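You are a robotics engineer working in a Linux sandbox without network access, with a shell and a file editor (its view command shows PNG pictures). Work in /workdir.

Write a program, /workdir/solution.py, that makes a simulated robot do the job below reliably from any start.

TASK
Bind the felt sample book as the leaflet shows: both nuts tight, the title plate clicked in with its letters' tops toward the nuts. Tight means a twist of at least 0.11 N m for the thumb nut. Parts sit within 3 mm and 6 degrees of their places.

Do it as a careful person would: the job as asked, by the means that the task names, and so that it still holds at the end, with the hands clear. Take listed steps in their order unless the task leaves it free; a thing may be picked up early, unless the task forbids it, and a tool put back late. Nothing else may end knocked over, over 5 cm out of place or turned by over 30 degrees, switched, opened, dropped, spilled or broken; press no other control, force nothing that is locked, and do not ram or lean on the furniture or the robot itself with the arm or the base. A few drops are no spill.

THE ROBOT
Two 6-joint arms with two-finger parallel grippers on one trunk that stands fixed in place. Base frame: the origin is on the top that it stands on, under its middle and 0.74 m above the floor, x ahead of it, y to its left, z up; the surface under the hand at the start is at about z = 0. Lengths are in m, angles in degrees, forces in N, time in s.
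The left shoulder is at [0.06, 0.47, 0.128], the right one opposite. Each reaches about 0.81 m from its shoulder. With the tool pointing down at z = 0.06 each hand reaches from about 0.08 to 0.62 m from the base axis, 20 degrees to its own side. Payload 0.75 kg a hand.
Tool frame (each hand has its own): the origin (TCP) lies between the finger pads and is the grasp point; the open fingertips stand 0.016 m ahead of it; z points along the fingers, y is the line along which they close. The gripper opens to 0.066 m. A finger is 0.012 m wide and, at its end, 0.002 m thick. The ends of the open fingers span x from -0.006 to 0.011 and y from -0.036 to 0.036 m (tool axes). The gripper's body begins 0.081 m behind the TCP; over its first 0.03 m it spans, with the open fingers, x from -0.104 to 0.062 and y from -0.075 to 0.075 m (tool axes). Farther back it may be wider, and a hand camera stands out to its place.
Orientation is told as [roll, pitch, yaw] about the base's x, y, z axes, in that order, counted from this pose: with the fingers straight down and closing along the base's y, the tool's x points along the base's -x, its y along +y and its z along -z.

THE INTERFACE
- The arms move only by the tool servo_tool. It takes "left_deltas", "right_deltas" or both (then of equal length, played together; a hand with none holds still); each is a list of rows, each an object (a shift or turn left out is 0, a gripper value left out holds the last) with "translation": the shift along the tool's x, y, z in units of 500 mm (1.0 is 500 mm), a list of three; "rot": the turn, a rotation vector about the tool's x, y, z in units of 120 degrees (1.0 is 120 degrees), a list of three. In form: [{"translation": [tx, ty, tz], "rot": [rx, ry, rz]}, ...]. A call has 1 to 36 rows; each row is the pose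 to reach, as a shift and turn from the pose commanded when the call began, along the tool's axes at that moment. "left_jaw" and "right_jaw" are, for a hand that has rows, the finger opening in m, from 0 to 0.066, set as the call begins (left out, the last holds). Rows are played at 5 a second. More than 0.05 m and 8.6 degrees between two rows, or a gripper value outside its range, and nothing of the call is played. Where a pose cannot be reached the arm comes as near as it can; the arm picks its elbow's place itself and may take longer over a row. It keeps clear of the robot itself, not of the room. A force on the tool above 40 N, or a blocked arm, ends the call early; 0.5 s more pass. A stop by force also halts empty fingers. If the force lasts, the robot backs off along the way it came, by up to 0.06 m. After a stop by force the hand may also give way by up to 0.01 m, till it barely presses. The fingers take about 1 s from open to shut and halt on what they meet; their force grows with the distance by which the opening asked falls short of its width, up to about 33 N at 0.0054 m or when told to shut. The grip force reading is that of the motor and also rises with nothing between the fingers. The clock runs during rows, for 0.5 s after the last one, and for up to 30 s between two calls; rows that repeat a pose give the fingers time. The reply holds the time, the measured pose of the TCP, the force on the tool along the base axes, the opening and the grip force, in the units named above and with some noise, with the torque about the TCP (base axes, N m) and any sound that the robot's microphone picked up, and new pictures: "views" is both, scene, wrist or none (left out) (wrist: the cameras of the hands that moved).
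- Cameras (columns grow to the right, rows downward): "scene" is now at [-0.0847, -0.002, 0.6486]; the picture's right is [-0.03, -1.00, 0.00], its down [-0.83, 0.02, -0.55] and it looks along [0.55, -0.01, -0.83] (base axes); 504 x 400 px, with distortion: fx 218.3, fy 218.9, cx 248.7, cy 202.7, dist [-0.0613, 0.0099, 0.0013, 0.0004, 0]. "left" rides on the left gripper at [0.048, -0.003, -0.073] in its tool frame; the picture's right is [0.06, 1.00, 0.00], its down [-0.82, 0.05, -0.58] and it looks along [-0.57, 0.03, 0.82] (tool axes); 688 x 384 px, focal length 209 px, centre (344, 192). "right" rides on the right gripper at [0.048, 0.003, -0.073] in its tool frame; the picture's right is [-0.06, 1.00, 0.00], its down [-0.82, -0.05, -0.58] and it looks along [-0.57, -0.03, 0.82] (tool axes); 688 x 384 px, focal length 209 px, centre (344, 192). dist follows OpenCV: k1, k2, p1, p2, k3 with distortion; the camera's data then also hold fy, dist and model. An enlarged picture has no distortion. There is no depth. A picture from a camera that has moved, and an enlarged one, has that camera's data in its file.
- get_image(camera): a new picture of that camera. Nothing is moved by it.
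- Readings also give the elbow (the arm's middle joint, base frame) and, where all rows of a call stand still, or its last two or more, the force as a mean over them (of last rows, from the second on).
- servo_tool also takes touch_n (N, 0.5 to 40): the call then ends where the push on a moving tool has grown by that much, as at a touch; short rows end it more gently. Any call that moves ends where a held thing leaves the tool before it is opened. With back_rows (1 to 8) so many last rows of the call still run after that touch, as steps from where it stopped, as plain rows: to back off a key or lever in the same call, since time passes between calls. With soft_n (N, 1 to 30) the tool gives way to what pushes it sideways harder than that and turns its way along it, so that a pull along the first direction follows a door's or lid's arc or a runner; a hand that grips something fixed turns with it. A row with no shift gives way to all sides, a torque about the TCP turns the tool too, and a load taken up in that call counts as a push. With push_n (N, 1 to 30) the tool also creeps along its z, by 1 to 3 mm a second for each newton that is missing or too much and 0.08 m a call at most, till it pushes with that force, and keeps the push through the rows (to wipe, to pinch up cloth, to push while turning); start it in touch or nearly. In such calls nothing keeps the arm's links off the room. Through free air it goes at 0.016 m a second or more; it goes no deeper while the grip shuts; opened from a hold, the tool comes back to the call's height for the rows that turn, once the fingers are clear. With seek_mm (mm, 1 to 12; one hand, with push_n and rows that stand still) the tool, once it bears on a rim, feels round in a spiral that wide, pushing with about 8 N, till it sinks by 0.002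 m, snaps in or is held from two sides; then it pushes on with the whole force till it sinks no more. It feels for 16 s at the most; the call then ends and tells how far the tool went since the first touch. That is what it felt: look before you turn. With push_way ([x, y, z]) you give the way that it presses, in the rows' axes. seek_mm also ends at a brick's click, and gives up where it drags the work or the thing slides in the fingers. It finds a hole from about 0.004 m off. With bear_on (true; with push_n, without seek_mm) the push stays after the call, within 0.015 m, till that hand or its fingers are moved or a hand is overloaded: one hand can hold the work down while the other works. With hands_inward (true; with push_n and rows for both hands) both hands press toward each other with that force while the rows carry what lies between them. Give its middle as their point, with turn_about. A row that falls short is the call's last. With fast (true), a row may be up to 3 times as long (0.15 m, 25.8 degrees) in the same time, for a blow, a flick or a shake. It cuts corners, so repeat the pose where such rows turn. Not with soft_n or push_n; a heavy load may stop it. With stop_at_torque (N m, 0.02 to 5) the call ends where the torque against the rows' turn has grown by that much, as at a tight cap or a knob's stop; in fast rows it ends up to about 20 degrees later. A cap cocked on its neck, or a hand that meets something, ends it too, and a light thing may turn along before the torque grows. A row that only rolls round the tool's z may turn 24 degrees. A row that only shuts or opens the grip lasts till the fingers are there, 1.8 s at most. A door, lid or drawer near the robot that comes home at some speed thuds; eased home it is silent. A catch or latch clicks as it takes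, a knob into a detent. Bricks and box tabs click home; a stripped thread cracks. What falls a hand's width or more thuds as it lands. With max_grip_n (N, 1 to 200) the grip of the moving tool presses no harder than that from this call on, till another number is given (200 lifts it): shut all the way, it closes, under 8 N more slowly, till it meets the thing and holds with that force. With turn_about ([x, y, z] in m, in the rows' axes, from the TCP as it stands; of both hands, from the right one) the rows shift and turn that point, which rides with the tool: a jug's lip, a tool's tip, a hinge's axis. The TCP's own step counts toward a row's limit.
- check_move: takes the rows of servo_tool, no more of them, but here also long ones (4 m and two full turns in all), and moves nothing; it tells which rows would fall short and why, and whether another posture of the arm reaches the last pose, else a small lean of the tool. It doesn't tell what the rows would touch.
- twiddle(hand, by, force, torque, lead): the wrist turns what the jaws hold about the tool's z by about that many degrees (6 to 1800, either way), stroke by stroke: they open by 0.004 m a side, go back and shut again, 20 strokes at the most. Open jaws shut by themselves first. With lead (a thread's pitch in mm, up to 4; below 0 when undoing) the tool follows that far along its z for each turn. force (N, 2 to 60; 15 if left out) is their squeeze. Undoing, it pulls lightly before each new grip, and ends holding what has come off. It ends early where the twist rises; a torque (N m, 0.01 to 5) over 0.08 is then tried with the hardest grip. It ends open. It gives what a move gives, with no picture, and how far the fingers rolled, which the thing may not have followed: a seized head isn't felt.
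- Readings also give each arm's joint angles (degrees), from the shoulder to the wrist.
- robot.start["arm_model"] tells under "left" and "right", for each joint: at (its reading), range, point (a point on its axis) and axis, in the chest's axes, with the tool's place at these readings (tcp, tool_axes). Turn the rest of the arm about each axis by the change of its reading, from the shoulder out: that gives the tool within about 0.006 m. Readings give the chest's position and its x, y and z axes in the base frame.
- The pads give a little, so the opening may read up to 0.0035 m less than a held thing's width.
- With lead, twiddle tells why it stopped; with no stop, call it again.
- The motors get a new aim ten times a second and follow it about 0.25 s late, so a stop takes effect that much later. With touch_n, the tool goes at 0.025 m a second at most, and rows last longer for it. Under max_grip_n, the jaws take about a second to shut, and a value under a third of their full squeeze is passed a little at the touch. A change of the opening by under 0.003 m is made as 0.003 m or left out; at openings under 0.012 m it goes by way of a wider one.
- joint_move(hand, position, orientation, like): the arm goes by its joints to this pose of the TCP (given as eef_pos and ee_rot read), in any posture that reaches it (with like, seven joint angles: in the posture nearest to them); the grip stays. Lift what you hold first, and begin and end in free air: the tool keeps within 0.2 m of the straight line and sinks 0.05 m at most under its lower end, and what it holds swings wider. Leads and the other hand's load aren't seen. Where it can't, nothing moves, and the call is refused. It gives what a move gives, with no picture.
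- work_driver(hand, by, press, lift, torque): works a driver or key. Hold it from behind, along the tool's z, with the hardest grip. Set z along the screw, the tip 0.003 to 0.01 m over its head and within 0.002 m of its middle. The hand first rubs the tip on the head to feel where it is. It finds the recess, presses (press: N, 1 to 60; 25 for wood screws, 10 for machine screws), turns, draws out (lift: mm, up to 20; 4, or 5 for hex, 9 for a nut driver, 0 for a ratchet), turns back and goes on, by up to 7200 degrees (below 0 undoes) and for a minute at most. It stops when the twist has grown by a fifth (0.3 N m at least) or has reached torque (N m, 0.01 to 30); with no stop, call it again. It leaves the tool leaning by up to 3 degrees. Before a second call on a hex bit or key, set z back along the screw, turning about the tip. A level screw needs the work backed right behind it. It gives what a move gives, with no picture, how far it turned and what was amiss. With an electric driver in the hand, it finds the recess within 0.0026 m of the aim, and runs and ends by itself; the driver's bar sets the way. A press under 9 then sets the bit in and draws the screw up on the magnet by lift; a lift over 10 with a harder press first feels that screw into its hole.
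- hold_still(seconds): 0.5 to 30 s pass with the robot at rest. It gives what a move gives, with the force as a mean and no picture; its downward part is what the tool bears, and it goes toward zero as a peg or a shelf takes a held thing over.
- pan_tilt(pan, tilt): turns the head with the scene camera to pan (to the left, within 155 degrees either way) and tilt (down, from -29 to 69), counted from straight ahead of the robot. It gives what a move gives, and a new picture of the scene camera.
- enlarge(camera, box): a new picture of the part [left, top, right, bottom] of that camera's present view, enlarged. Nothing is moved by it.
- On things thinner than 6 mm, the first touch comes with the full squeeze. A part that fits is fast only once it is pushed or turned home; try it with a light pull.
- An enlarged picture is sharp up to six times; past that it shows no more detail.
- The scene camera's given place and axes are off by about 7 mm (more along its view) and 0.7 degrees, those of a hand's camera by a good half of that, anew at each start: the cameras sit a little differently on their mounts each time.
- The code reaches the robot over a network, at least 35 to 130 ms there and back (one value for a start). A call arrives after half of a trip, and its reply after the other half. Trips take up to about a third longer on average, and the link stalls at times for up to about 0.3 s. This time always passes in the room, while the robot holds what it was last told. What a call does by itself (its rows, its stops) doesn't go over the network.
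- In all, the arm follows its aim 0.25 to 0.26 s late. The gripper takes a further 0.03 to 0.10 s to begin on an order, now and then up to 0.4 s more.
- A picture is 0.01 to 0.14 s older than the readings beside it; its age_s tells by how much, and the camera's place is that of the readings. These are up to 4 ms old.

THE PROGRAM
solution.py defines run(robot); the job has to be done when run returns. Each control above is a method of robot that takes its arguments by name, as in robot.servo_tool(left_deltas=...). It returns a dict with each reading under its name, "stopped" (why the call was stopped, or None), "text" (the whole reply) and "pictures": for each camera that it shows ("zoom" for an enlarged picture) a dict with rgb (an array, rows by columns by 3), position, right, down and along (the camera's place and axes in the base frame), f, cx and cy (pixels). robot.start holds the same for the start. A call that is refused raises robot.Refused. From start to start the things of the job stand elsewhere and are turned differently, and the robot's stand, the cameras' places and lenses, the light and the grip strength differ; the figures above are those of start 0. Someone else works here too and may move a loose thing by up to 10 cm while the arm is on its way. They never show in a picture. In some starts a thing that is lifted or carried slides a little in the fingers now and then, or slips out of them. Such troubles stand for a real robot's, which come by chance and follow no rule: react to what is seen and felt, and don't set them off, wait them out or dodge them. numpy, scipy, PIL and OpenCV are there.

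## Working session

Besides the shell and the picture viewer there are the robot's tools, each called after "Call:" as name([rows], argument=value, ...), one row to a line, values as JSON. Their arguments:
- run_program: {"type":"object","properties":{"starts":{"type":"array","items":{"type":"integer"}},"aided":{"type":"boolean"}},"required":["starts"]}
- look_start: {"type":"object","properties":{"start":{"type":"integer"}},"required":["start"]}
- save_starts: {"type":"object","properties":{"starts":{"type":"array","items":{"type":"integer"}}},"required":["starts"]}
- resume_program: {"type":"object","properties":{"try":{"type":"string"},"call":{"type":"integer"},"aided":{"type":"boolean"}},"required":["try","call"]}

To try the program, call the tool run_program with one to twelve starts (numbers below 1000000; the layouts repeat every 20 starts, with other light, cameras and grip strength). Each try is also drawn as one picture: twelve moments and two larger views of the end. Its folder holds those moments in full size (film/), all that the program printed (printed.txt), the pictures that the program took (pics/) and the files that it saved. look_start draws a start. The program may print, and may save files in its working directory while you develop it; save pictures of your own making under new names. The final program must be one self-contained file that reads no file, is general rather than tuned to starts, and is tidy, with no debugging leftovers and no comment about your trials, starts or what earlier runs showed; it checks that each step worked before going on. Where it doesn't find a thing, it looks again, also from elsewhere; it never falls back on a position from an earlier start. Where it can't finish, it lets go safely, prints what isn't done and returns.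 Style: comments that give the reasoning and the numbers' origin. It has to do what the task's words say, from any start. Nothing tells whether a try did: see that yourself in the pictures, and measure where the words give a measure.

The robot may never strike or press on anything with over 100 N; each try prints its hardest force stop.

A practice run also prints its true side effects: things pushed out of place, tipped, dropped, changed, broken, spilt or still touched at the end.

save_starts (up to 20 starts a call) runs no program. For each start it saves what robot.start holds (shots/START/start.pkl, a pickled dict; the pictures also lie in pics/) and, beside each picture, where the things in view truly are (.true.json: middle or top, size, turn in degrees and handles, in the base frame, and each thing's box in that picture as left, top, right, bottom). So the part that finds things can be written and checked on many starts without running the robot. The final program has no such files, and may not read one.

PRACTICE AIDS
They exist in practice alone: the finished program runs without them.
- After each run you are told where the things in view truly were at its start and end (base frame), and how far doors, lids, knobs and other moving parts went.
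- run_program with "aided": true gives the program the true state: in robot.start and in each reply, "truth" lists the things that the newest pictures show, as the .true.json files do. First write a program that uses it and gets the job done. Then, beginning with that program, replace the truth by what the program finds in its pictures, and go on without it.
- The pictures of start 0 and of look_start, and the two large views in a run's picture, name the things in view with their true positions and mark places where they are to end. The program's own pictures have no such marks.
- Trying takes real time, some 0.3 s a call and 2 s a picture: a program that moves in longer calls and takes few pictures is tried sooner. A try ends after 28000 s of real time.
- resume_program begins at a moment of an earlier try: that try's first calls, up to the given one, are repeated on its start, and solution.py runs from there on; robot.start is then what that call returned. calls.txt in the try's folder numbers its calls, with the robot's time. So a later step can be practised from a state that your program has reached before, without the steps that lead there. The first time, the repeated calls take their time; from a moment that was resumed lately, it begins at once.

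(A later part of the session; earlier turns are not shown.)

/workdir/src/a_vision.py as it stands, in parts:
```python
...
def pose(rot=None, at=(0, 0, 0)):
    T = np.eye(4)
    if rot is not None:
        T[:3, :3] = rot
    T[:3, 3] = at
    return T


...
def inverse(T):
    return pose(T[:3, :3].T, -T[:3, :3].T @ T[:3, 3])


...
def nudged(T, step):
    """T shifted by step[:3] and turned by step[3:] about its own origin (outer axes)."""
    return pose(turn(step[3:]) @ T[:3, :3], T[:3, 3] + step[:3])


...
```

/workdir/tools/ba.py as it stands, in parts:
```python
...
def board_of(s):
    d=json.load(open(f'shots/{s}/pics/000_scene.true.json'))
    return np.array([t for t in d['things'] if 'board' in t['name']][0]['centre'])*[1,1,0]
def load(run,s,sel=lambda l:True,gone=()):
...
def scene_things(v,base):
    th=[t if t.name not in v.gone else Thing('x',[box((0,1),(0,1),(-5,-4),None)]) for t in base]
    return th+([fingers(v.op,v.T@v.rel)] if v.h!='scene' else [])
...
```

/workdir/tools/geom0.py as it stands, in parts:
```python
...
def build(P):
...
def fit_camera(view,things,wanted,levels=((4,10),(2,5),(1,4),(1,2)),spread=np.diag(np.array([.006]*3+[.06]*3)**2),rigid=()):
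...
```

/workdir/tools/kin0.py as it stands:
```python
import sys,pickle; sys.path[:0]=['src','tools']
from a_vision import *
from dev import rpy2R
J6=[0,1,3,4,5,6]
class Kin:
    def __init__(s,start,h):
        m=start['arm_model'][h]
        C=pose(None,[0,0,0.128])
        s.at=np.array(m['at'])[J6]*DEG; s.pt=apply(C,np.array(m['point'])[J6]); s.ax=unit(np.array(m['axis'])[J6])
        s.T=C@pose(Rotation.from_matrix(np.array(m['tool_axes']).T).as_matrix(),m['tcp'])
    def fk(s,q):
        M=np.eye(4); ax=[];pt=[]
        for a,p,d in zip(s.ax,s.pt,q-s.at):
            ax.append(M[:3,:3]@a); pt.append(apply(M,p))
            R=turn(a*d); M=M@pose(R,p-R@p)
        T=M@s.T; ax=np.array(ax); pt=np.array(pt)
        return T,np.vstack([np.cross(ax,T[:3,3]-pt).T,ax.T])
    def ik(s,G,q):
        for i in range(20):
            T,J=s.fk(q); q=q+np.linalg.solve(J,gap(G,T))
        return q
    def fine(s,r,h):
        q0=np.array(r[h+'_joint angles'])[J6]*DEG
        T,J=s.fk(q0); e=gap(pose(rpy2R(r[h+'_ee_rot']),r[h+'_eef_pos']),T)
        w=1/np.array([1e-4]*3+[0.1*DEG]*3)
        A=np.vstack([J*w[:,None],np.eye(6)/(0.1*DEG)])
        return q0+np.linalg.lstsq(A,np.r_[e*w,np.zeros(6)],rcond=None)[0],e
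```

View /workdir/pics/m.png

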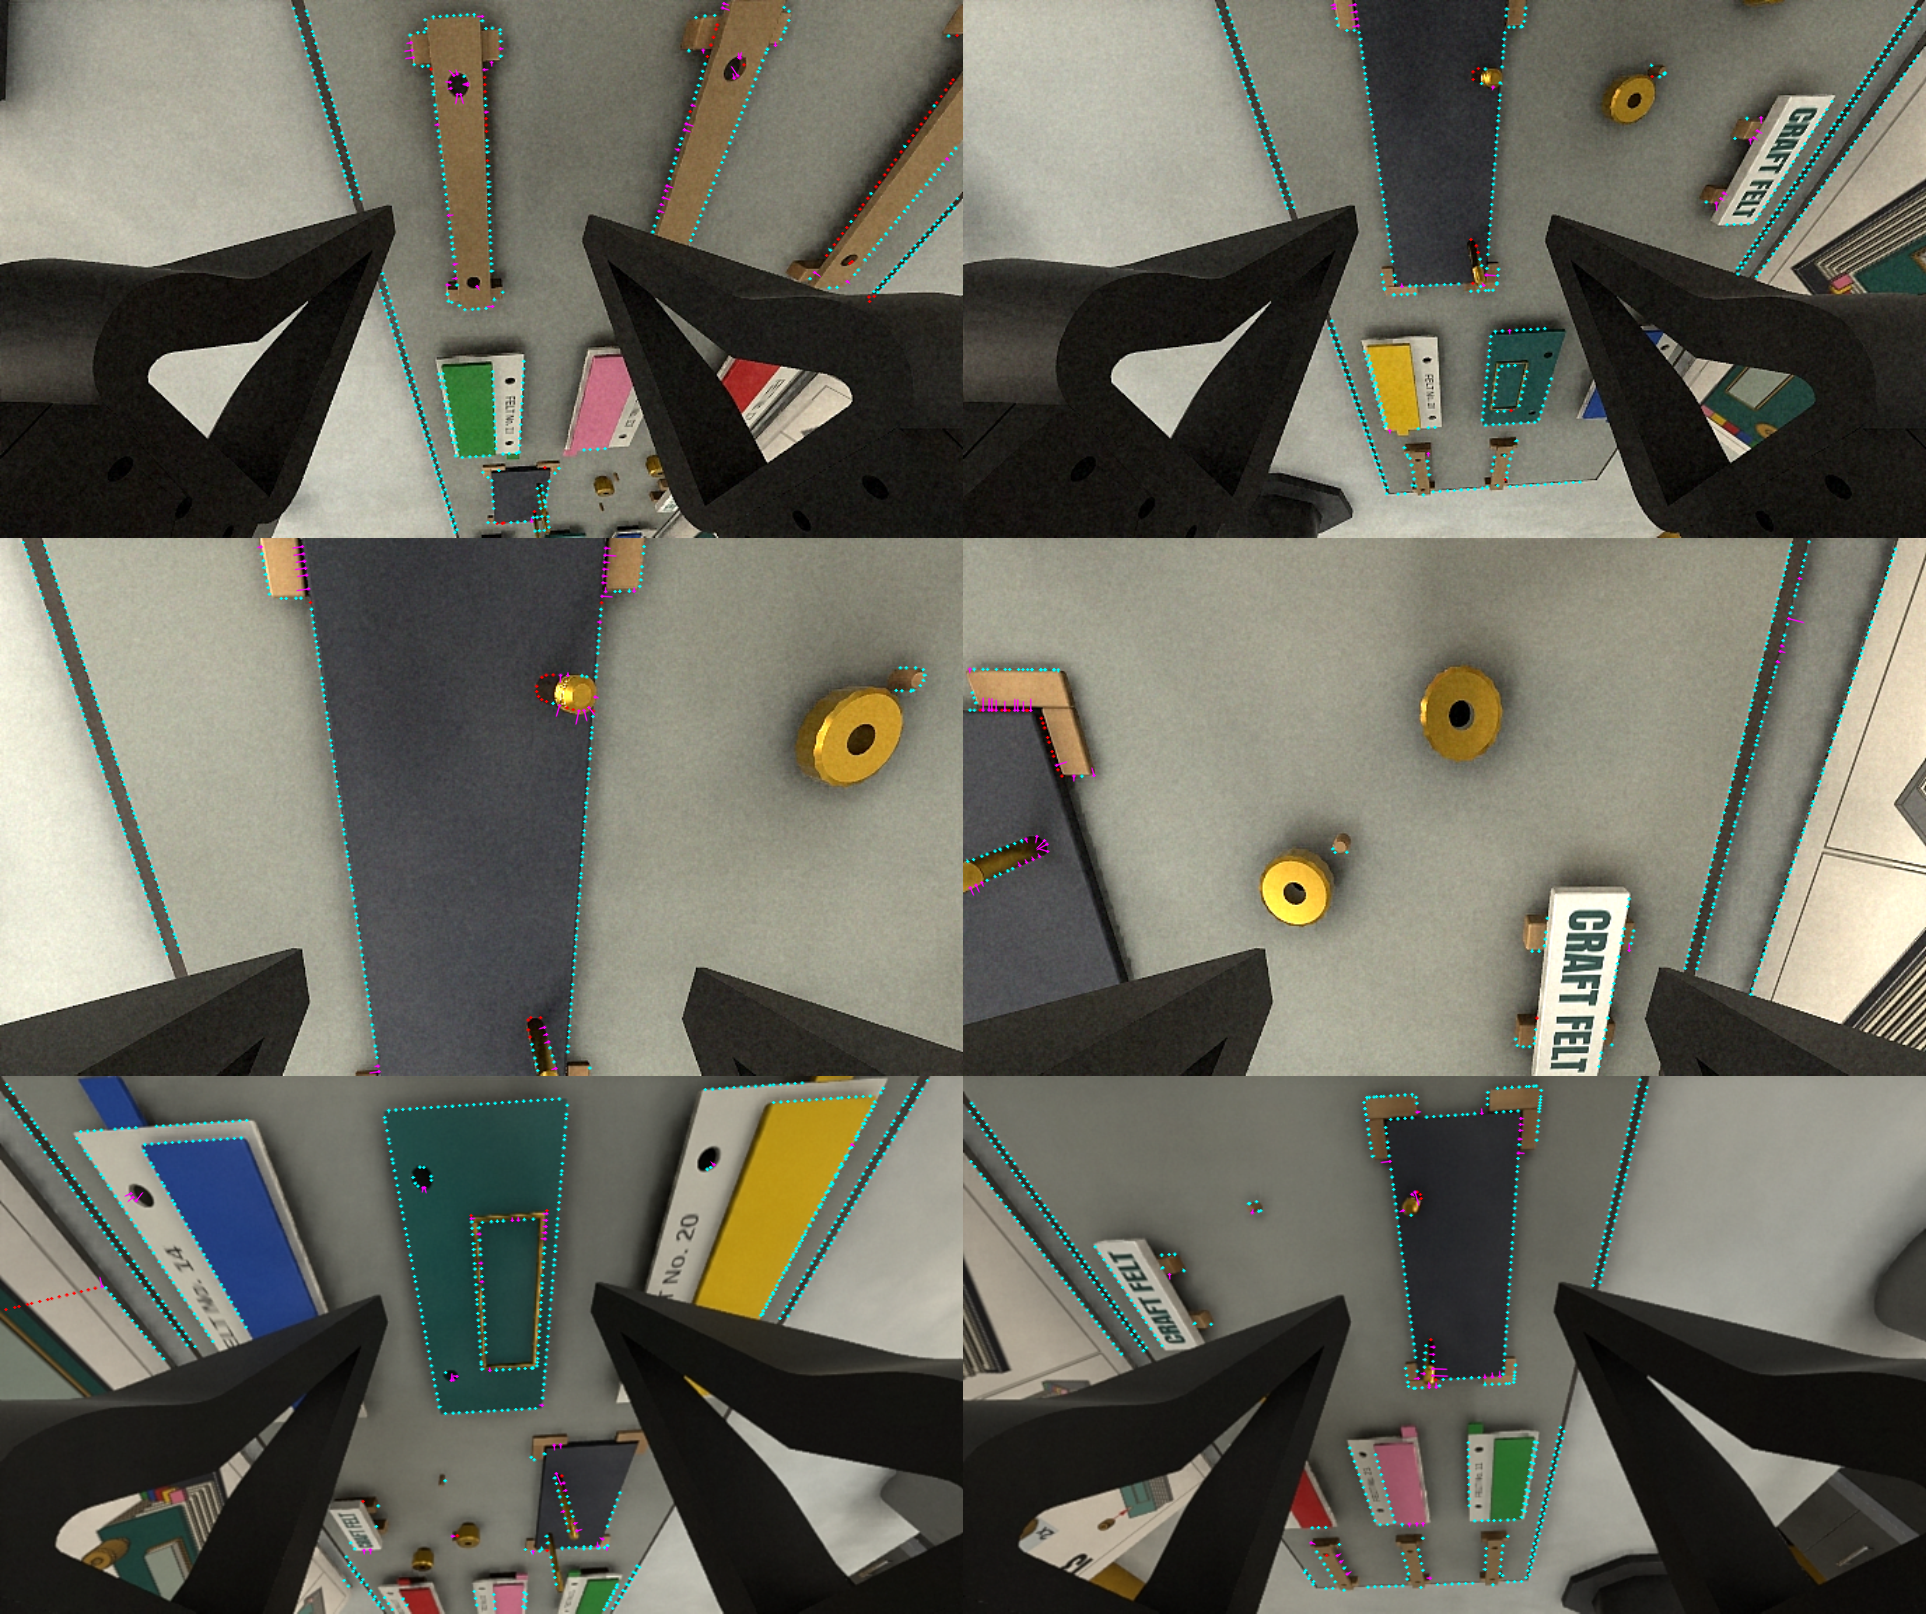

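```bash
cd /workdir; cat > tools/t4.py <<'EOF'
from ba import *
P=json.load(open('tools/P.json')); base=build(P)
st=pickle.load(open('shots/0/start.pkl','rb'))
views=[v for v in load('004_start0',0)+load('006_start0',0) if v.h=='left' and 'zoom' not in v.name]
k=Kin(st,'left'); B=pose(at=board_of(0))
out=[]
for v in views:
    v.T=nudged(v.T,np.array([1,-3,2,1.3,-2,-5])*([MM]*3+[DEG]*3))
    E=fit_camera(v,scene_things(v,base),range(len(base)),rigid=[len(base)],spread=np.diag(np.array([.003]*3+[.015]*3)**2),levels=((2,7),(1,4),(1,2)))
    q,_=k.fine(v.r,'left')
    out.append((v.name,q,B@v.T,B@v.T0,np.sqrt(np.diag(E.cov))))
pickle.dump(out,open('pics/fix.pkl','wb'))
EOF
python3 tools/t4.py; cat > tools/t5.py <<'EOF'
from ba import *
from scipy.optimize import least_squares
st=pickle.load(open('shots/0/start.pkl','rb')); k=Kin(st,'left')
out=pickle.load(open('pics/fix.pkl','rb'))
U=np.array([MM]*3+[DEG]*3)
cams=[inverse(k.fk(q)[0])@T0 for n,q,T,T0,sd in out]
print('cam in tool sd',np.std([gap(c,cams[0])/U for c in cams],0), np.mean([c[:3,3] for c in cams],0)*1000)
C=cams[5]
def grav(q):
    T,J=k.fk(q); return J[2]
def model(x,q):
    d=x[:6]*DEG+np.r_[0,x[12:16],0]*DEG*grav(q)/0.5
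    return k.fk(q+d)[0]@nudged(C,x[6:12]*U)
def res(x):
    return np.r_[np.concatenate([gap(T,model(x,q))/U*[1,1,1,3,3,3]*(0.3 if ':s' in n else 1) for n,q,T,T0,sd in out]),x[:6]/3,x[6:9]/3,x[9:12]/0.3,x[12:]/2]
x=least_squares(res,np.zeros(16)).x; print(x)
qp=out[0][1]
for n,q,T,T0,sd in out:
    M=model(x,q); g=gap(T,M)
    # same residual in joint space
    J=k.fk(q)[1]; Tt=T@inverse(nudged(C,x[6:12]*U)); Mt=M@inverse(nudged(C,x[6:12]*U))
    print(n[10:].ljust(10),g/U,'joint',np.linalg.solve(J,gap(Tt,Mt))/DEG,'moved',(q-qp)/DEG); qp=q
EOF
python3 tools/t5.py
```

```text
cam in tool sd [0.17 0.23 0.15 0.02 0.02 0.02] [ 47.26  -2.27 -73.59]
[ 1.08  0.23 -0.14 -2.9  -0.41 -3.25  0.2  -4.02 -2.34  0.37 -0.02  0.07 -0.17  0.71 -1.38  0.65]
:a:left    [-0.16  0.09 -1.04  0.12 -0.11  0.03] joint [ 0.06  0.02  0.19 -0.16 -0.19  0.12] moved [0. 0. 0. 0. 0. 0.]
:b:left    [-0.18 -0.23 -0.99  0.06 -0.03 -0.06] joint [ 0.07  0.1   0.08 -0.06 -0.15  0.04] moved [  2.51   0.05  12.24  -0.07 -13.71   2.53]
:c:left    [-0.23 -0.65 -0.87 -0.01  0.01 -0.08] joint [ 0.09  0.14 -0.01  0.02 -0.13  0.  ] moved [ 0.12  3.32  2.83 -0.04 -6.08  0.18]
:d:left    [-1.18 -0.88 -1.75  0.16 -0.06 -0.09] joint [ 0.39  0.11  0.3  -0.18 -0.37  0.39] moved [-20.37 -21.64  20.12   0.43   2.12 -20.59]
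:e:left    [-1.29 -0.99 -1.69  0.2   0.04 -0.18] joint [ 0.42  0.18  0.24 -0.18 -0.28  0.35] moved [-0.02  3.12  3.45  0.05 -7.49  0.02]
:f:left    [ 0.77 -0.    0.35 -0.01 -0.12  0.22] joint [-0.07  0.1  -0.25 -0.11  0.08  0.14] moved [ 28.61  44.95 -86.03  -0.32  42.07  28.58]
:g:left    [ 0.76 -0.11  0.62 -0.   -0.04  0.1 ] joint [-0.07  0.11 -0.32 -0.04  0.19  0.04] moved [ 0.44  3.26  5.22 -0.04 -8.95  0.57]
:h:left    [ 0.86 -0.42  0.63 -0.01 -0.05  0.09] joint [-0.06  0.17 -0.44 -0.04  0.23  0.03] moved [-0.    0.32  3.04  0.   -3.48  0.  ]
:i:left    [-0.52  0.48  0.11  0.05 -0.05  0.26] joint [ 0.01 -1.53  3.04 -0.07 -1.5   0.25] moved [-12.1  19.8 -40.9   0.1  21.6 -11.8]
:j:left    [-0.33  0.63 -0.16  0.04 -0.05  0.25] joint [-0.02 -2.28  4.6  -0.07 -2.33  0.22] moved [ 0.03  0.48 -0.78 -0.02  0.36 -0.04]
:k:left    [-0.5  -0.77  0.42  0.34 -0.11  0.02] joint [ 0.15  0.22 -0.45 -0.22  0.51  0.2 ] moved [ 19.09 -36.75  61.21  -0.26 -23.74 108.67]
:l:left    [-1.62 -1.21  1.23  0.06 -0.07 -0.11] joint [ 0.41  0.06 -0.34  0.03  0.44  0.11] moved [ 12.59 -31.54  53.49 -29.43 -22.28  28.5 ]
:m:left    [-0.52 -0.36 -1.95  0.25  0.01  0.12] joint [ 0.19  0.05  0.36 -0.18 -0.24  0.31] moved [ -40.27   -7.65  -23.9    29.72   30.89 -145.91]
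:f66:left  [ 0.28 -0.54  1.4  -0.01  0.23 -0.05] joint [-0.1   0.   -0.3   0.25  0.34 -0.26] moved [ 33.41  13.96  11.88  -0.58 -25.4   33.82]
:f52:left  [ 0.5   0.81  1.57 -0.26  0.32 -0.15] joint [-0.24 -0.33  0.02  0.41  0.13 -0.57] moved [ 0.01 -0.04  0.03 -0.11  0.02  0.08]
:f20:left  [ 0.51  1.42  1.84 -0.37  0.33 -0.28] joint [-0.27 -0.51  0.16  0.46  0.07 -0.75] moved [ 0.    0.04 -0.03 -0.1   0.06  0.02]
:f0:left   [ 0.44  0.96  1.73 -0.25  0.31 -0.21] joint [-0.23 -0.38  0.04  0.41  0.16 -0.61] moved [ 0.02 -0.06  0.11  0.15 -0.22 -0.12]
:s:left    [ 0.48 -0.41 -0.25  0.07  0.02  0.02] joint [-0.02  0.17 -0.23 -0.03  0.12  0.02] moved [-15.25  30.43 -43.78   6.61   3.12 -17.69]
:s0:left   [ 0.32 -0.33 -0.22  0.06  0.02  0.03] joint [-0.01  0.14 -0.18 -0.02  0.11  0.03] moved [ 0.02  0.43 -0.67  0.03  0.08  0.02]
:s0:left   [ 0.41 -0.57 -0.28  0.06 -0.02  0.01] joint [ 0.    0.18 -0.24 -0.06  0.1   0.04] moved [-0.3   0.32 -0.5   0.06  0.24 -0.2 ]
:s0:left   [ 0.29 -0.41 -0.37  0.08  0.03  0.02] joint [-0.    0.16 -0.2  -0.02  0.12  0.03] moved [-0.18  0.19 -0.41  0.01  0.16 -0.18]
:s0:left   [ 0.53 -0.33 -0.31  0.03  0.01  0.02] joint [-0.03  0.15 -0.19 -0.    0.07 -0.01] moved [-0.23  0.04 -0.12  0.02  0.16 -0.21]
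:s0:left   [ 0.32 -0.4  -0.52  0.07  0.01 -0.02] joint [-0.    0.17 -0.17 -0.03  0.08 -0.  ] moved [-0.16  0.37 -0.73  0.04  0.35 -0.12]
:s0:left   [ 0.38 -0.42 -0.5   0.08  0.01 -0.02] joint [-0.    0.17 -0.19 -0.03  0.09 -0.01] moved [ 0.    0.02 -0.03  0.    0.01  0.  ]
:s0:left   [ 0.29 -0.34 -0.44  0.09 -0.   -0.01] joint [ 0.    0.15 -0.16 -0.05  0.09  0.01] moved [-0.01  0.02 -0.    0.02 -0.11 -0.01]
:s0:left   [ 0.27 -0.23 -0.46  0.09  0.02  0.01] joint [-0.01  0.14 -0.13 -0.04  0.08  0.02] moved [ 0.11  0.    0.07 -0.   -0.17  0.1 ]
:s0:left   [ 0.34 -0.51 -0.54  0.06 -0.03  0.02] joint [ 0.01  0.17 -0.18 -0.06  0.04  0.05] moved [ 0.16 -0.02  0.49  0.02 -0.2   0.1 ]
:s0:left   [ 0.39 -0.4  -0.29  0.08  0.01  0.02] joint [-0.01  0.16 -0.21 -0.05  0.12  0.04] moved [ 0.18  0.01  0.53  0.01 -0.33  0.16]
:s0:left   [ 0.6  -0.43 -0.37  0.09  0.01 -0.01] joint [-0.02  0.2  -0.26 -0.04  0.14 -0.01] moved [ 0.31 -0.04  0.36 -0.02 -0.17  0.34]
:s0:left   [ 0.43 -0.51 -0.37  0.09  0.03 -0.01] joint [-0.01  0.2  -0.26 -0.03  0.16  0.  ] moved [ 0.11 -0.01  0.46 -0.   -0.23  0.13]
:s0:left   [ 0.53 -0.55 -0.25  0.05  0.   -0.  ] joint [-0.02  0.19 -0.27 -0.02  0.12  0.  ] moved [ 0.33 -0.02  0.34 -0.   -0.07  0.3 ]
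:s0:left   [ 0.58 -0.48 -0.29  0.09  0.04 -0.03] joint [-0.03  0.21 -0.29 -0.01  0.18 -0.03] moved [-0.27 -0.02  0.   -0.01  0.12 -0.23]
:s1:left   [ 0.41 -0.38 -0.36  0.05 -0.    0.02] joint [-0.01  0.15 -0.18 -0.04  0.07  0.03] moved [-0.06  0.01 -0.07  0.03  0.06 -0.18]
:s1:left   [ 0.35 -0.44 -0.17  0.05 -0.01 -0.03] joint [-0.    0.14 -0.2  -0.03  0.1  -0.01] moved [-0.09 -0.07  0.45 -0.02 -0.28 -0.11]
:s1:left   [ 0.59 -0.52 -0.22  0.05 -0.03 -0.04] joint [-0.01  0.18 -0.25 -0.05  0.11 -0.03] moved [-0.09 -0.25  0.3   0.03 -0.04 -0.1 ]
:s1:left   [ 0.53 -0.21 -0.47  0.08  0.05  0.03] joint [-0.04  0.16 -0.17 -0.    0.1   0.  ] moved [-0.16 -0.37  0.67 -0.05 -0.36 -0.29]
:s1:left   [ 0.33 -0.39 -0.52  0.08  0.03 -0.03] joint [-0.01  0.17 -0.17 -0.01  0.09 -0.02] moved [-0.2  -0.57  0.96  0.04 -0.45 -0.23]
:s1:left   [ 0.45 -0.29 -0.54  0.06  0.03 -0.01] joint [-0.03  0.16 -0.15 -0.    0.06 -0.03] moved [-0.01 -0.03  0.01 -0.    0.02 -0.  ]
:s1:left   [ 0.4  -0.55 -0.45  0.02  0.02 -0.01] joint [-0.01  0.17 -0.2   0.01  0.06 -0.02] moved [-0.01 -0.03 -0.12 -0.02  0.11  0.01]
:s1:left   [ 0.42 -0.35 -0.52  0.06  0.02 -0.01] joint [-0.02  0.16 -0.16 -0.02  0.07 -0.02] moved [ 0.01  0.01 -0.75  0.03  0.32  0.13]
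:s1:left   [ 0.29 -0.33 -0.4   0.08  0.04 -0.01] joint [-0.01  0.15 -0.16 -0.01  0.1  -0.  ] moved [ 0.07  0.01 -1.03 -0.01  0.45  0.19]
:s1:left   [ 0.55 -0.47 -0.66  0.07  0.01  0.03] joint [-0.02  0.2  -0.21 -0.04  0.07  0.02] moved [ 0.04  0.14 -0.39  0.02  0.19  0.03]
:s1:left   [ 0.59 -0.46 -0.35  0.06  0.04  0.02] joint [-0.03  0.2  -0.26  0.    0.13  0.  ] moved [ 0.23  0.45 -0.61 -0.03  0.16  0.28]
:s1:left   [ 0.5  -0.37 -0.47  0.07  0.06  0.04] joint [-0.03  0.19 -0.21  0.01  0.12  0.02] moved [ 0.07  0.46 -0.73 -0.02  0.22  0.1 ]
:s1:left   [ 0.43 -0.6  -0.25  0.03 -0.01  0.05] joint [-0.01  0.18 -0.25 -0.04  0.09  0.06] moved [ 0.06  0.33 -0.59  0.04  0.3   0.08]
:s1:left   [ 0.54 -0.49 -0.2   0.08  0.01  0.04] joint [-0.02  0.19 -0.28 -0.05  0.15  0.05] moved [ 0.01  0.01  0.87  0.02 -0.46  0.  ]
:s2:left   [ 0.58 -0.35 -0.22  0.07  0.02 -0.  ] joint [-0.03  0.17 -0.23 -0.02  0.14 -0.02] moved [ 0.01 -0.01  0.02 -0.02  0.04  0.01]
:s2:left   [ 0.56 -0.23 -0.38  0.1   0.03 -0.01] joint [-0.04  0.17 -0.2  -0.02  0.14 -0.03] moved [-0.01 -0.02 -0.04  0.01  0.4  -0.  ]
:s2:left   [ 0.76 -0.45 -0.35  0.07  0.02  0.01] joint [-0.05  0.21 -0.28 -0.02  0.15 -0.02] moved [ 0.02 -0.04  0.01 -0.01  0.32  0.01]
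:s2:left   [ 0.47 -0.43 -0.36  0.04  0.01  0.04] joint [-0.02  0.17 -0.21 -0.02  0.08  0.03] moved [-0.02  0.01 -0.15 -0.01  0.48 -0.05]
:s2:left   [ 0.53 -0.35 -0.44  0.06  0.01  0.03] joint [-0.03  0.17 -0.19 -0.03  0.08  0.02] moved [ 0.01 -0.03 -0.22  0.    0.28  0.02]
:s2:left   [ 0.51 -0.45 -0.45  0.05  0.    0.03] joint [-0.02  0.18 -0.21 -0.03  0.08  0.03] moved [-0.   -0.02 -0.03  0.    0.01  0.  ]
:s2:left   [ 0.41 -0.48 -0.38  0.08  0.01  0.02] joint [-0.01  0.19 -0.24 -0.04  0.12  0.03] moved [-0.02 -0.05  0.05  0.01 -0.47 -0.01]
:s2:left   [ 0.57 -0.41 -0.47  0.07  0.01  0.03] joint [-0.03  0.19 -0.22 -0.03  0.1   0.02] moved [ 0.03  0.01 -0.04 -0.02 -0.24  0.02]
:s2:left   [ 0.44 -0.52 -0.15  0.05  0.03  0.02] joint [-0.02  0.18 -0.27 -0.01  0.15  0.02] moved [-0.03 -0.01  0.14 -0.01 -0.47 -0.02]
:s2:left   [ 0.44 -0.46 -0.31  0.05  0.04  0.04] joint [-0.02  0.18 -0.24 -0.    0.12  0.03] moved [ 0.   -0.01  0.2   0.   -0.19 -0.01]
:s2:left   [ 0.46 -0.51 -0.34  0.05 -0.   -0.02] joint [-0.01  0.18 -0.23 -0.03  0.1  -0.01] moved [-0.01 -0.01  0.03  0.02 -0.14  0.04]
:s2:left   [ 0.53 -0.54 -0.28  0.06  0.01 -0.01] joint [-0.01  0.2  -0.27 -0.03  0.14 -0.01] moved [ 0.01 -0.01  0.4   0.   -0.46 -0.02]
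:s2:left   [ 0.39 -0.42 -0.47  0.07  0.03  0.01] joint [-0.01  0.18 -0.21 -0.01  0.11  0.01] moved [-0.    0.02  0.04 -0.01 -0.34 -0.2 ]
:s2:left   [ 0.44 -0.46 -0.37  0.08  0.04  0.  ] joint [-0.02  0.19 -0.24 -0.01  0.14  0.  ] moved [ 0.   -0.01  0.05 -0.    0.55 -0.  ]
```

```bash
cd /workdir; ls; ls src tools runs; wc -l src/* tools/*.py; cat src/a_vision.py
```

```text
pics
runs
shots
solution.py
src
start0
tools
runs:
002_start0
003_start0
004_start0
005_start10
005_start4
005_start9
006_start0

src:
a_vision.py

tools:
P.json
ba.py
dev.py
geom0.py
kin0.py
mont.py
rect.py
t1.py
t2.py
t3.py
t4.py
t5.py
  301 src/a_vision.py
   81 tools/ba.py
   30 tools/dev.py
   79 tools/geom0.py
   27 tools/kin0.py
   15 tools/mont.py
    8 tools/rect.py
   19 tools/t1.py
   15 tools/t2.py
   29 tools/t3.py
   12 tools/t4.py
   22 tools/t5.py
  638 total
import cv2
import numpy as np
from scipy.ndimage import gaussian_filter1d
from scipy.spatial import ConvexHull
from scipy.spatial.transform import Rotation

MM = 0.001
DEG = np.pi / 180
UP = np.array([0.0, 0.0, 1.0])


# ---------------------------------------------------------------- poses

def pose(rot=None, at=(0, 0, 0)):
    T = np.eye(4)
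    if rot is not None:
        T[:3, :3] = rot
    T[:3, 3] = at
    return T


def turn(vector):
    return Rotation.from_rotvec(vector).as_matrix()


def turn_vector(rot):
    return Rotation.from_matrix(rot).as_rotvec()


def inverse(T):
    return pose(T[:3, :3].T, -T[:3, :3].T @ T[:3, 3])


def apply(T, points):
    return np.asarray(points) @ T[:3, :3].T + T[:3, 3]


def unit(v):
    return v / np.maximum(np.linalg.norm(v, axis=-1, keepdims=True), 1e-12)


def nudged(T, step):
    """T shifted by step[:3] and turned by step[3:] about its own origin (outer axes)."""
    return pose(turn(step[3:]) @ T[:3, :3], T[:3, 3] + step[:3])


def gap(goal, now):
    """The step for which nudged(now, step) is goal."""
    return np.r_[goal[:3, 3] - now[:3, 3], turn_vector(goal[:3, :3] @ now[:3, :3].T)]


# ---------------------------------------------------------------- shapes

class Solid:
    """A convex piece of one colour; colour None only hides what is behind it."""

    def __init__(self, corners_mm, colour, edges=True):
        self.corners = np.array(corners_mm, float) * MM
        self.colour = colour
        hull = ConvexHull(self.corners)
        self.planes, face = np.unique(hull.equations.round(7), axis=0, return_inverse=True)
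        face = face.ravel()
        found = []
        for i, (triangle, neighbours) in enumerate(zip(hull.simplices, hull.neighbors)):
            for k, j in enumerate(neighbours):
                if edges and colour is not None and face[i] < face[j]:
                    found.append([*np.delete(triangle, k), face[i], face[j]])
        self.edges = np.array(found, int).reshape(-1, 4)


def box(xs, ys, zs, colour, **more):
    return Solid([(x, y, z) for x in xs for y in ys for z in zs], colour, **more)


def drum(x, y, profile, colour, sides=16, **more):
    """An upright round piece; profile lists (radius, height)."""
    angles = np.arange(sides) * 2 * np.pi / sides
    return Solid([(x + r * np.cos(a), y + r * np.sin(a), z) for r, z in profile for a in angles],
                 colour, **more)


class Thing:
    def __init__(self, name, solids, T=None):
        self.name, self.solids = name, solids
        self.T = np.eye(4) if T is None else T


# ---------------------------------------------------------------- pictures

OPPONENTS = np.array([[1, -1, 0], [0.55, 0.55, -1.1]], np.float32)


def tones(rgb):
    """Log brightness and two hue ratios. A shadow changes the first and leaves the others."""
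    light = rgb.mean(-1, keepdims=True) + 20
    return np.concatenate([np.log(light), rgb @ OPPONENTS.T / light], -1)


class View:
    """A picture, its lens, and T, where the camera is believed to be (x right, y down)."""

    def __init__(self, picture, T):
        rgb = np.ascontiguousarray(picture["rgb"])
        self.f, self.centre = picture["f"], np.array([picture["cx"], picture["cy"]]) - 0.5
        if "dist" in picture:
            K = np.array([[self.f, 0, self.centre[0]], [0, picture["fy"], self.centre[1]], [0, 0, 1]])
            plain = np.array([[self.f, 0, self.centre[0]], [0, self.f, self.centre[1]], [0, 0, 1]])
            rgb = cv2.undistort(rgb, K, np.array(picture["dist"], float), None, plain)
        self.rgb, self.T = rgb.astype(np.float32), T
        self.size = np.array(rgb.shape[1::-1])
        self.blurred = {}

    def tones(self, scale):
        if scale not in self.blurred:
            self.blurred[scale] = tones(cv2.GaussianBlur(self.rgb, (0, 0), 0.7 * scale))
        return self.blurred[scale]

    def project(self, points):
        local = apply(inverse(self.T), points)
        return local[..., :2] / np.maximum(local[..., 2:], 1e-6) * self.f + self.centre

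    def rays(self, pixels):
        flat = (np.asarray(pixels, float) - self.centre) / self.f
        return np.concatenate([flat, np.ones_like(flat[..., :1])], -1) @ self.T[:3, :3].T

    def on_level(self, pixels, z):
        rays = self.rays(pixels)
        return self.T[:3, 3] + rays * (z - self.T[2, 3]) / rays[..., 2:]

    def holds(self, pixels, margin=0):
        return np.all((pixels >= margin) & (pixels <= self.size - 1 - margin), axis=-1)


def camera_pose(picture):
    axes = np.column_stack([picture["right"], picture["down"], picture["along"]])
    return pose(Rotation.from_matrix(axes).as_matrix(), picture["position"])


def sample(image, pixels):
    flat = np.asarray(pixels, np.float32).reshape(-1, 2)
    rows = -(-len(flat) // 1000)
    padded = np.zeros((rows * 1000, 2), np.float32)
    padded[:len(flat)] = flat
    out = cv2.remap(image, padded.reshape(rows, 1000, 2), None, cv2.INTER_LINEAR,
                    borderMode=cv2.BORDER_REPLICATE)
    return out.reshape(rows * 1000, -1)[:len(flat)].reshape(*np.shape(pixels)[:-1], -1)


def render(view, things, pixels):
    """Colour, depth and index of the thing that the model shows at these pixels.

    The colour is NaN where it is unknown: on the robot and beyond the model.
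    """
    shape = pixels.shape[:-1]
    pixels = pixels.reshape(-1, 2)
    rays = view.rays(pixels)
    depth = np.full(len(rays), np.inf)
    colour = np.full((len(rays), 3), np.nan)
    owner = np.full(len(rays), -1)
    u, v = pixels.T.copy()
    for index, thing in enumerate(things):
        to_camera = inverse(view.T) @ thing.T
        eye = apply(inverse(thing.T), view.T[:3, 3])
        for solid in thing.solids:
            local = apply(to_camera, solid.corners)
            if local[:, 2].max() < 0.005:
                continue
            flat = local[:, :2] / np.maximum(local[:, 2:], 1e-4) * view.f + view.centre
            low, high = flat.min(0), flat.max(0)
            near = np.flatnonzero((u >= low[0]) & (u <= high[0]) & (v >= low[1]) & (v <= high[1]))
            if not len(near):
                continue
            normals = solid.planes[:, :3] @ thing.T[:3, :3].T
            slope = rays[near] @ normals.T
            with np.errstate(divide="ignore", invalid="ignore"):
                t = -(solid.planes[:, :3] @ eye + solid.planes[:, 3]) / slope
            entries = np.where(slope < 0, t, -np.inf)
            face = entries.argmax(1)
            enter = entries.max(1)
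            hit = (enter < np.where(slope > 0, t, np.inf).min(1)) & (enter > 0) & (enter < depth[near])
            near = near[hit]
            depth[near], owner[near] = enter[hit], index
            # Light comes from above: upright faces show about two thirds as bright.
            shade = 0.65 + 0.35 * np.clip(normals[face[hit], 2], 0, 1)
            colour[near] = np.nan if solid.colour is None else shade[:, None] * solid.colour
    return colour.reshape(*shape, 3), depth.reshape(shape), owner.reshape(shape)


def outline(view, thing, spacing):
    """Points on the outlines of a thing's solids, their edges' directions (its own axes), and weights."""
    eye = apply(inverse(thing.T), view.T[:3, 3])
    starts, ends, tags = [], [], []
    for number, solid in enumerate(thing.solids):
        facing = solid.planes[:, :3] @ eye + solid.planes[:, 3] > 0
        edges = solid.edges[facing[solid.edges[:, 2]] != facing[solid.edges[:, 3]]]
        starts.append(solid.corners[edges[:, 0]])
        ends.append(solid.corners[edges[:, 1]])
        tags.append(np.c_[np.full(len(edges), number), edges[:, :2]])
    starts, ends, tags = np.concatenate(starts), np.concatenate(ends), np.concatenate(tags)
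    # Cut every edge into 1 mm bits, then keep one bit for each `spacing` pixels.
    counts = np.ceil(np.linalg.norm(ends - starts, axis=1) / MM).astype(int)
    edge = np.repeat(np.arange(len(counts)), counts)
    share = (np.arange(len(edge)) - np.repeat(np.cumsum(counts) - counts, counts) + 0.5) / counts[edge]
    bit = (ends - starts)[edge] / counts[edge, None]
    points = starts[edge] + share[:, None] * (ends - starts)[edge]
    pixels = view.project(apply(thing.T, points))
    length = np.linalg.norm(view.project(apply(thing.T, points + bit)) - pixels, axis=1)
    length = np.where(view.holds(pixels, 2), np.minimum(length, spacing), 0)
    keep = np.diff(np.floor(np.cumsum(length) / spacing), prepend=0) > 0
    return points[keep], unit(bit[keep]), np.c_[tags[edge], share][keep]


class Edges:
    """The model's edges, looked for in a picture.

    Across each edge the model's colour profile is slid along the picture's, so that
    neighbouring edges and side faces are allowed for. Steps are scale / 2 pixels, and
    score holds the correlation for up to reach * scale pixels either way.
    """

    def __init__(self, view, things, wanted, scale, reach):
        self.view, self.step, self.slide = view, scale / 2, int(2 * reach)
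        parts = [(things[i].T, i, *outline(view, things[i], 3.5 + 1.5 * scale)) for i in wanted]
        index = np.concatenate([np.full(len(p), i) for _, i, p, _, _ in parts])
        tags = np.concatenate([p for _, _, _, _, p in parts])
        world = np.concatenate([apply(T, p) for T, _, p, _, _ in parts])
        ahead = np.concatenate([apply(T, p + d * 1e-4) for T, _, p, d, _ in parts])
        pixels = view.project(world)
        tangent = unit(view.project(ahead) - pixels)
        normal = tangent[:, ::-1] * [1, -1]

        def across(steps, sideways=0.0):
            return (pixels + sideways * tangent)[:, None] + steps[:, None] * normal[:, None]

        half = 8
        steps = (np.arange(-half, half) + 0.5) * self.step
        # The two profiles beside a point differ at corners, where an edge has no one normal.
        colour = render(view, things, np.stack([across(steps, -1.2), across(steps, 1.2)]))[0]
        depth = render(view, things, across(np.array([-0.02, 0.02])))[1].min(1)
        model = tones(colour.mean(0))
        jump = model[:, half] - model[:, half - 1]
        use = (np.isfinite(model).all((1, 2)) & view.holds(across(steps[[0, -1]])).all(1)
               & (depth > apply(inverse(view.T), world)[:, 2] - 0.7 * MM)
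               & (np.abs(colour[0] - colour[1]).max(2).mean(1) < 6)
               & (np.linalg.norm(jump, axis=1) > 0.12))
        pixels, tangent, normal, jump = pixels[use], tangent[use], normal[use], jump[use]
        self.index, self.points, self.tags = index[use], world[use], tags[use]
        self.pixels, self.normal = pixels, normal
        self.score = np.zeros((len(pixels), 2 * self.slide + 1))
        if not len(pixels):
            return
        # Where the hue changes, brightness gets little say, as shadows lie beside most parts.
        say = np.ones_like(jump)[:, None]
        say[:, 0, 0] = np.clip(1.1 - 3 * np.linalg.norm(jump[:, 1:], axis=1), 0.3, 1)
        model = tones(gaussian_filter1d(colour.mean(0)[use], 1.9, axis=1, mode="nearest"))
        model = np.diff(model, axis=1) * say
        steps = (np.arange(-half - self.slide, half + self.slide) + 0.5) * self.step
        seen = np.mean([sample(view.tones(scale), across(steps, s)) for s in (-1.5, 0, 1.5)], axis=0)
        window = np.hanning(2 * half + 1)[1:-1]
        seen = np.lib.stride_tricks.sliding_window_view(np.diff(seen, axis=1) * say, len(window), axis=1)
        power = np.einsum("nwc,nwc,w->n", model, model, window)[:, None]
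        # The added power keeps faint grain from correlating as well as a real edge.
        self.score = np.einsum("nscw,nwc,w->ns", seen, model, window) / np.sqrt(
            power * (np.einsum("nscw,nscw,w->ns", seen, seen, window) + 0.04 * power))

    def slopes(self, about):
        """How far each edge moves across itself (pixels) for a step of its thing about a point."""
        local = apply(inverse(self.view.T), self.points)
        flat = local[:, :2] / local[:, 2:]
        shift = np.c_[self.normal, -np.sum(self.normal * flat, axis=1)] * self.view.f / local[:, 2:]
        shift = shift @ self.view.T[:3, :3].T
        return np.c_[shift, np.cross(self.points - about, shift)]

    def vote(self, slopes, mean, spread):
        """The step, from a normal prior, that most edges agree with (cross-entropy search)."""
        random = np.random.default_rng(0)
        gain = np.pad(np.clip(self.score - 0.5, 0, None), ((0, 0), (1, 1)))
        rows = np.arange(len(gain))
        stiffness = np.linalg.inv(spread)
        best, cloud = mean[None], spread
        for count in (1500, 500, 500, 300, 300, 300):
            tries = best[random.integers(len(best), size=count)]
            tries = np.vstack([best, tries + random.standard_normal((count, 6)) @ np.linalg.cholesky(cloud).T])
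            columns = np.rint(tries @ slopes.T / self.step).astype(int) + self.slide + 1
            worth = gain[rows, columns.clip(0, gain.shape[1] - 1)].sum(1)
            worth -= 0.5 * np.einsum("ni,ij,nj->n", tries - mean, stiffness, tries - mean)
            best = tries[np.argsort(-worth)[:25]]
            cloud = 0.4 * np.cov(best.T) + 0.1 * cloud
        return best[0]

    def peaks(self, expected):
        """Each edge's offset (pixels) and correlation at its best peak near the expected offset."""
        offsets = np.arange(-self.slide, self.slide + 1) * self.step
        near = self.score - ((offsets - expected[:, None]) / (12 * self.step)) ** 2
        inner = self.score[:, 1:-1]
        summit = (inner >= self.score[:, :-2]) & (inner >= self.score[:, 2:])
        best = np.where(summit, near[:, 1:-1], -9).argmax(1) + 1
        rows = np.arange(len(best))
        before, peak, after = (self.score[rows, best + k] for k in (-1, 0, 1))
        fine = np.clip(0.5 * (after - before) / np.maximum(2 * peak - before - after, 1e-6), -1, 1)
        return offsets[best] + fine * self.step, np.where(summit[rows, best - 1], peak, 0)
```

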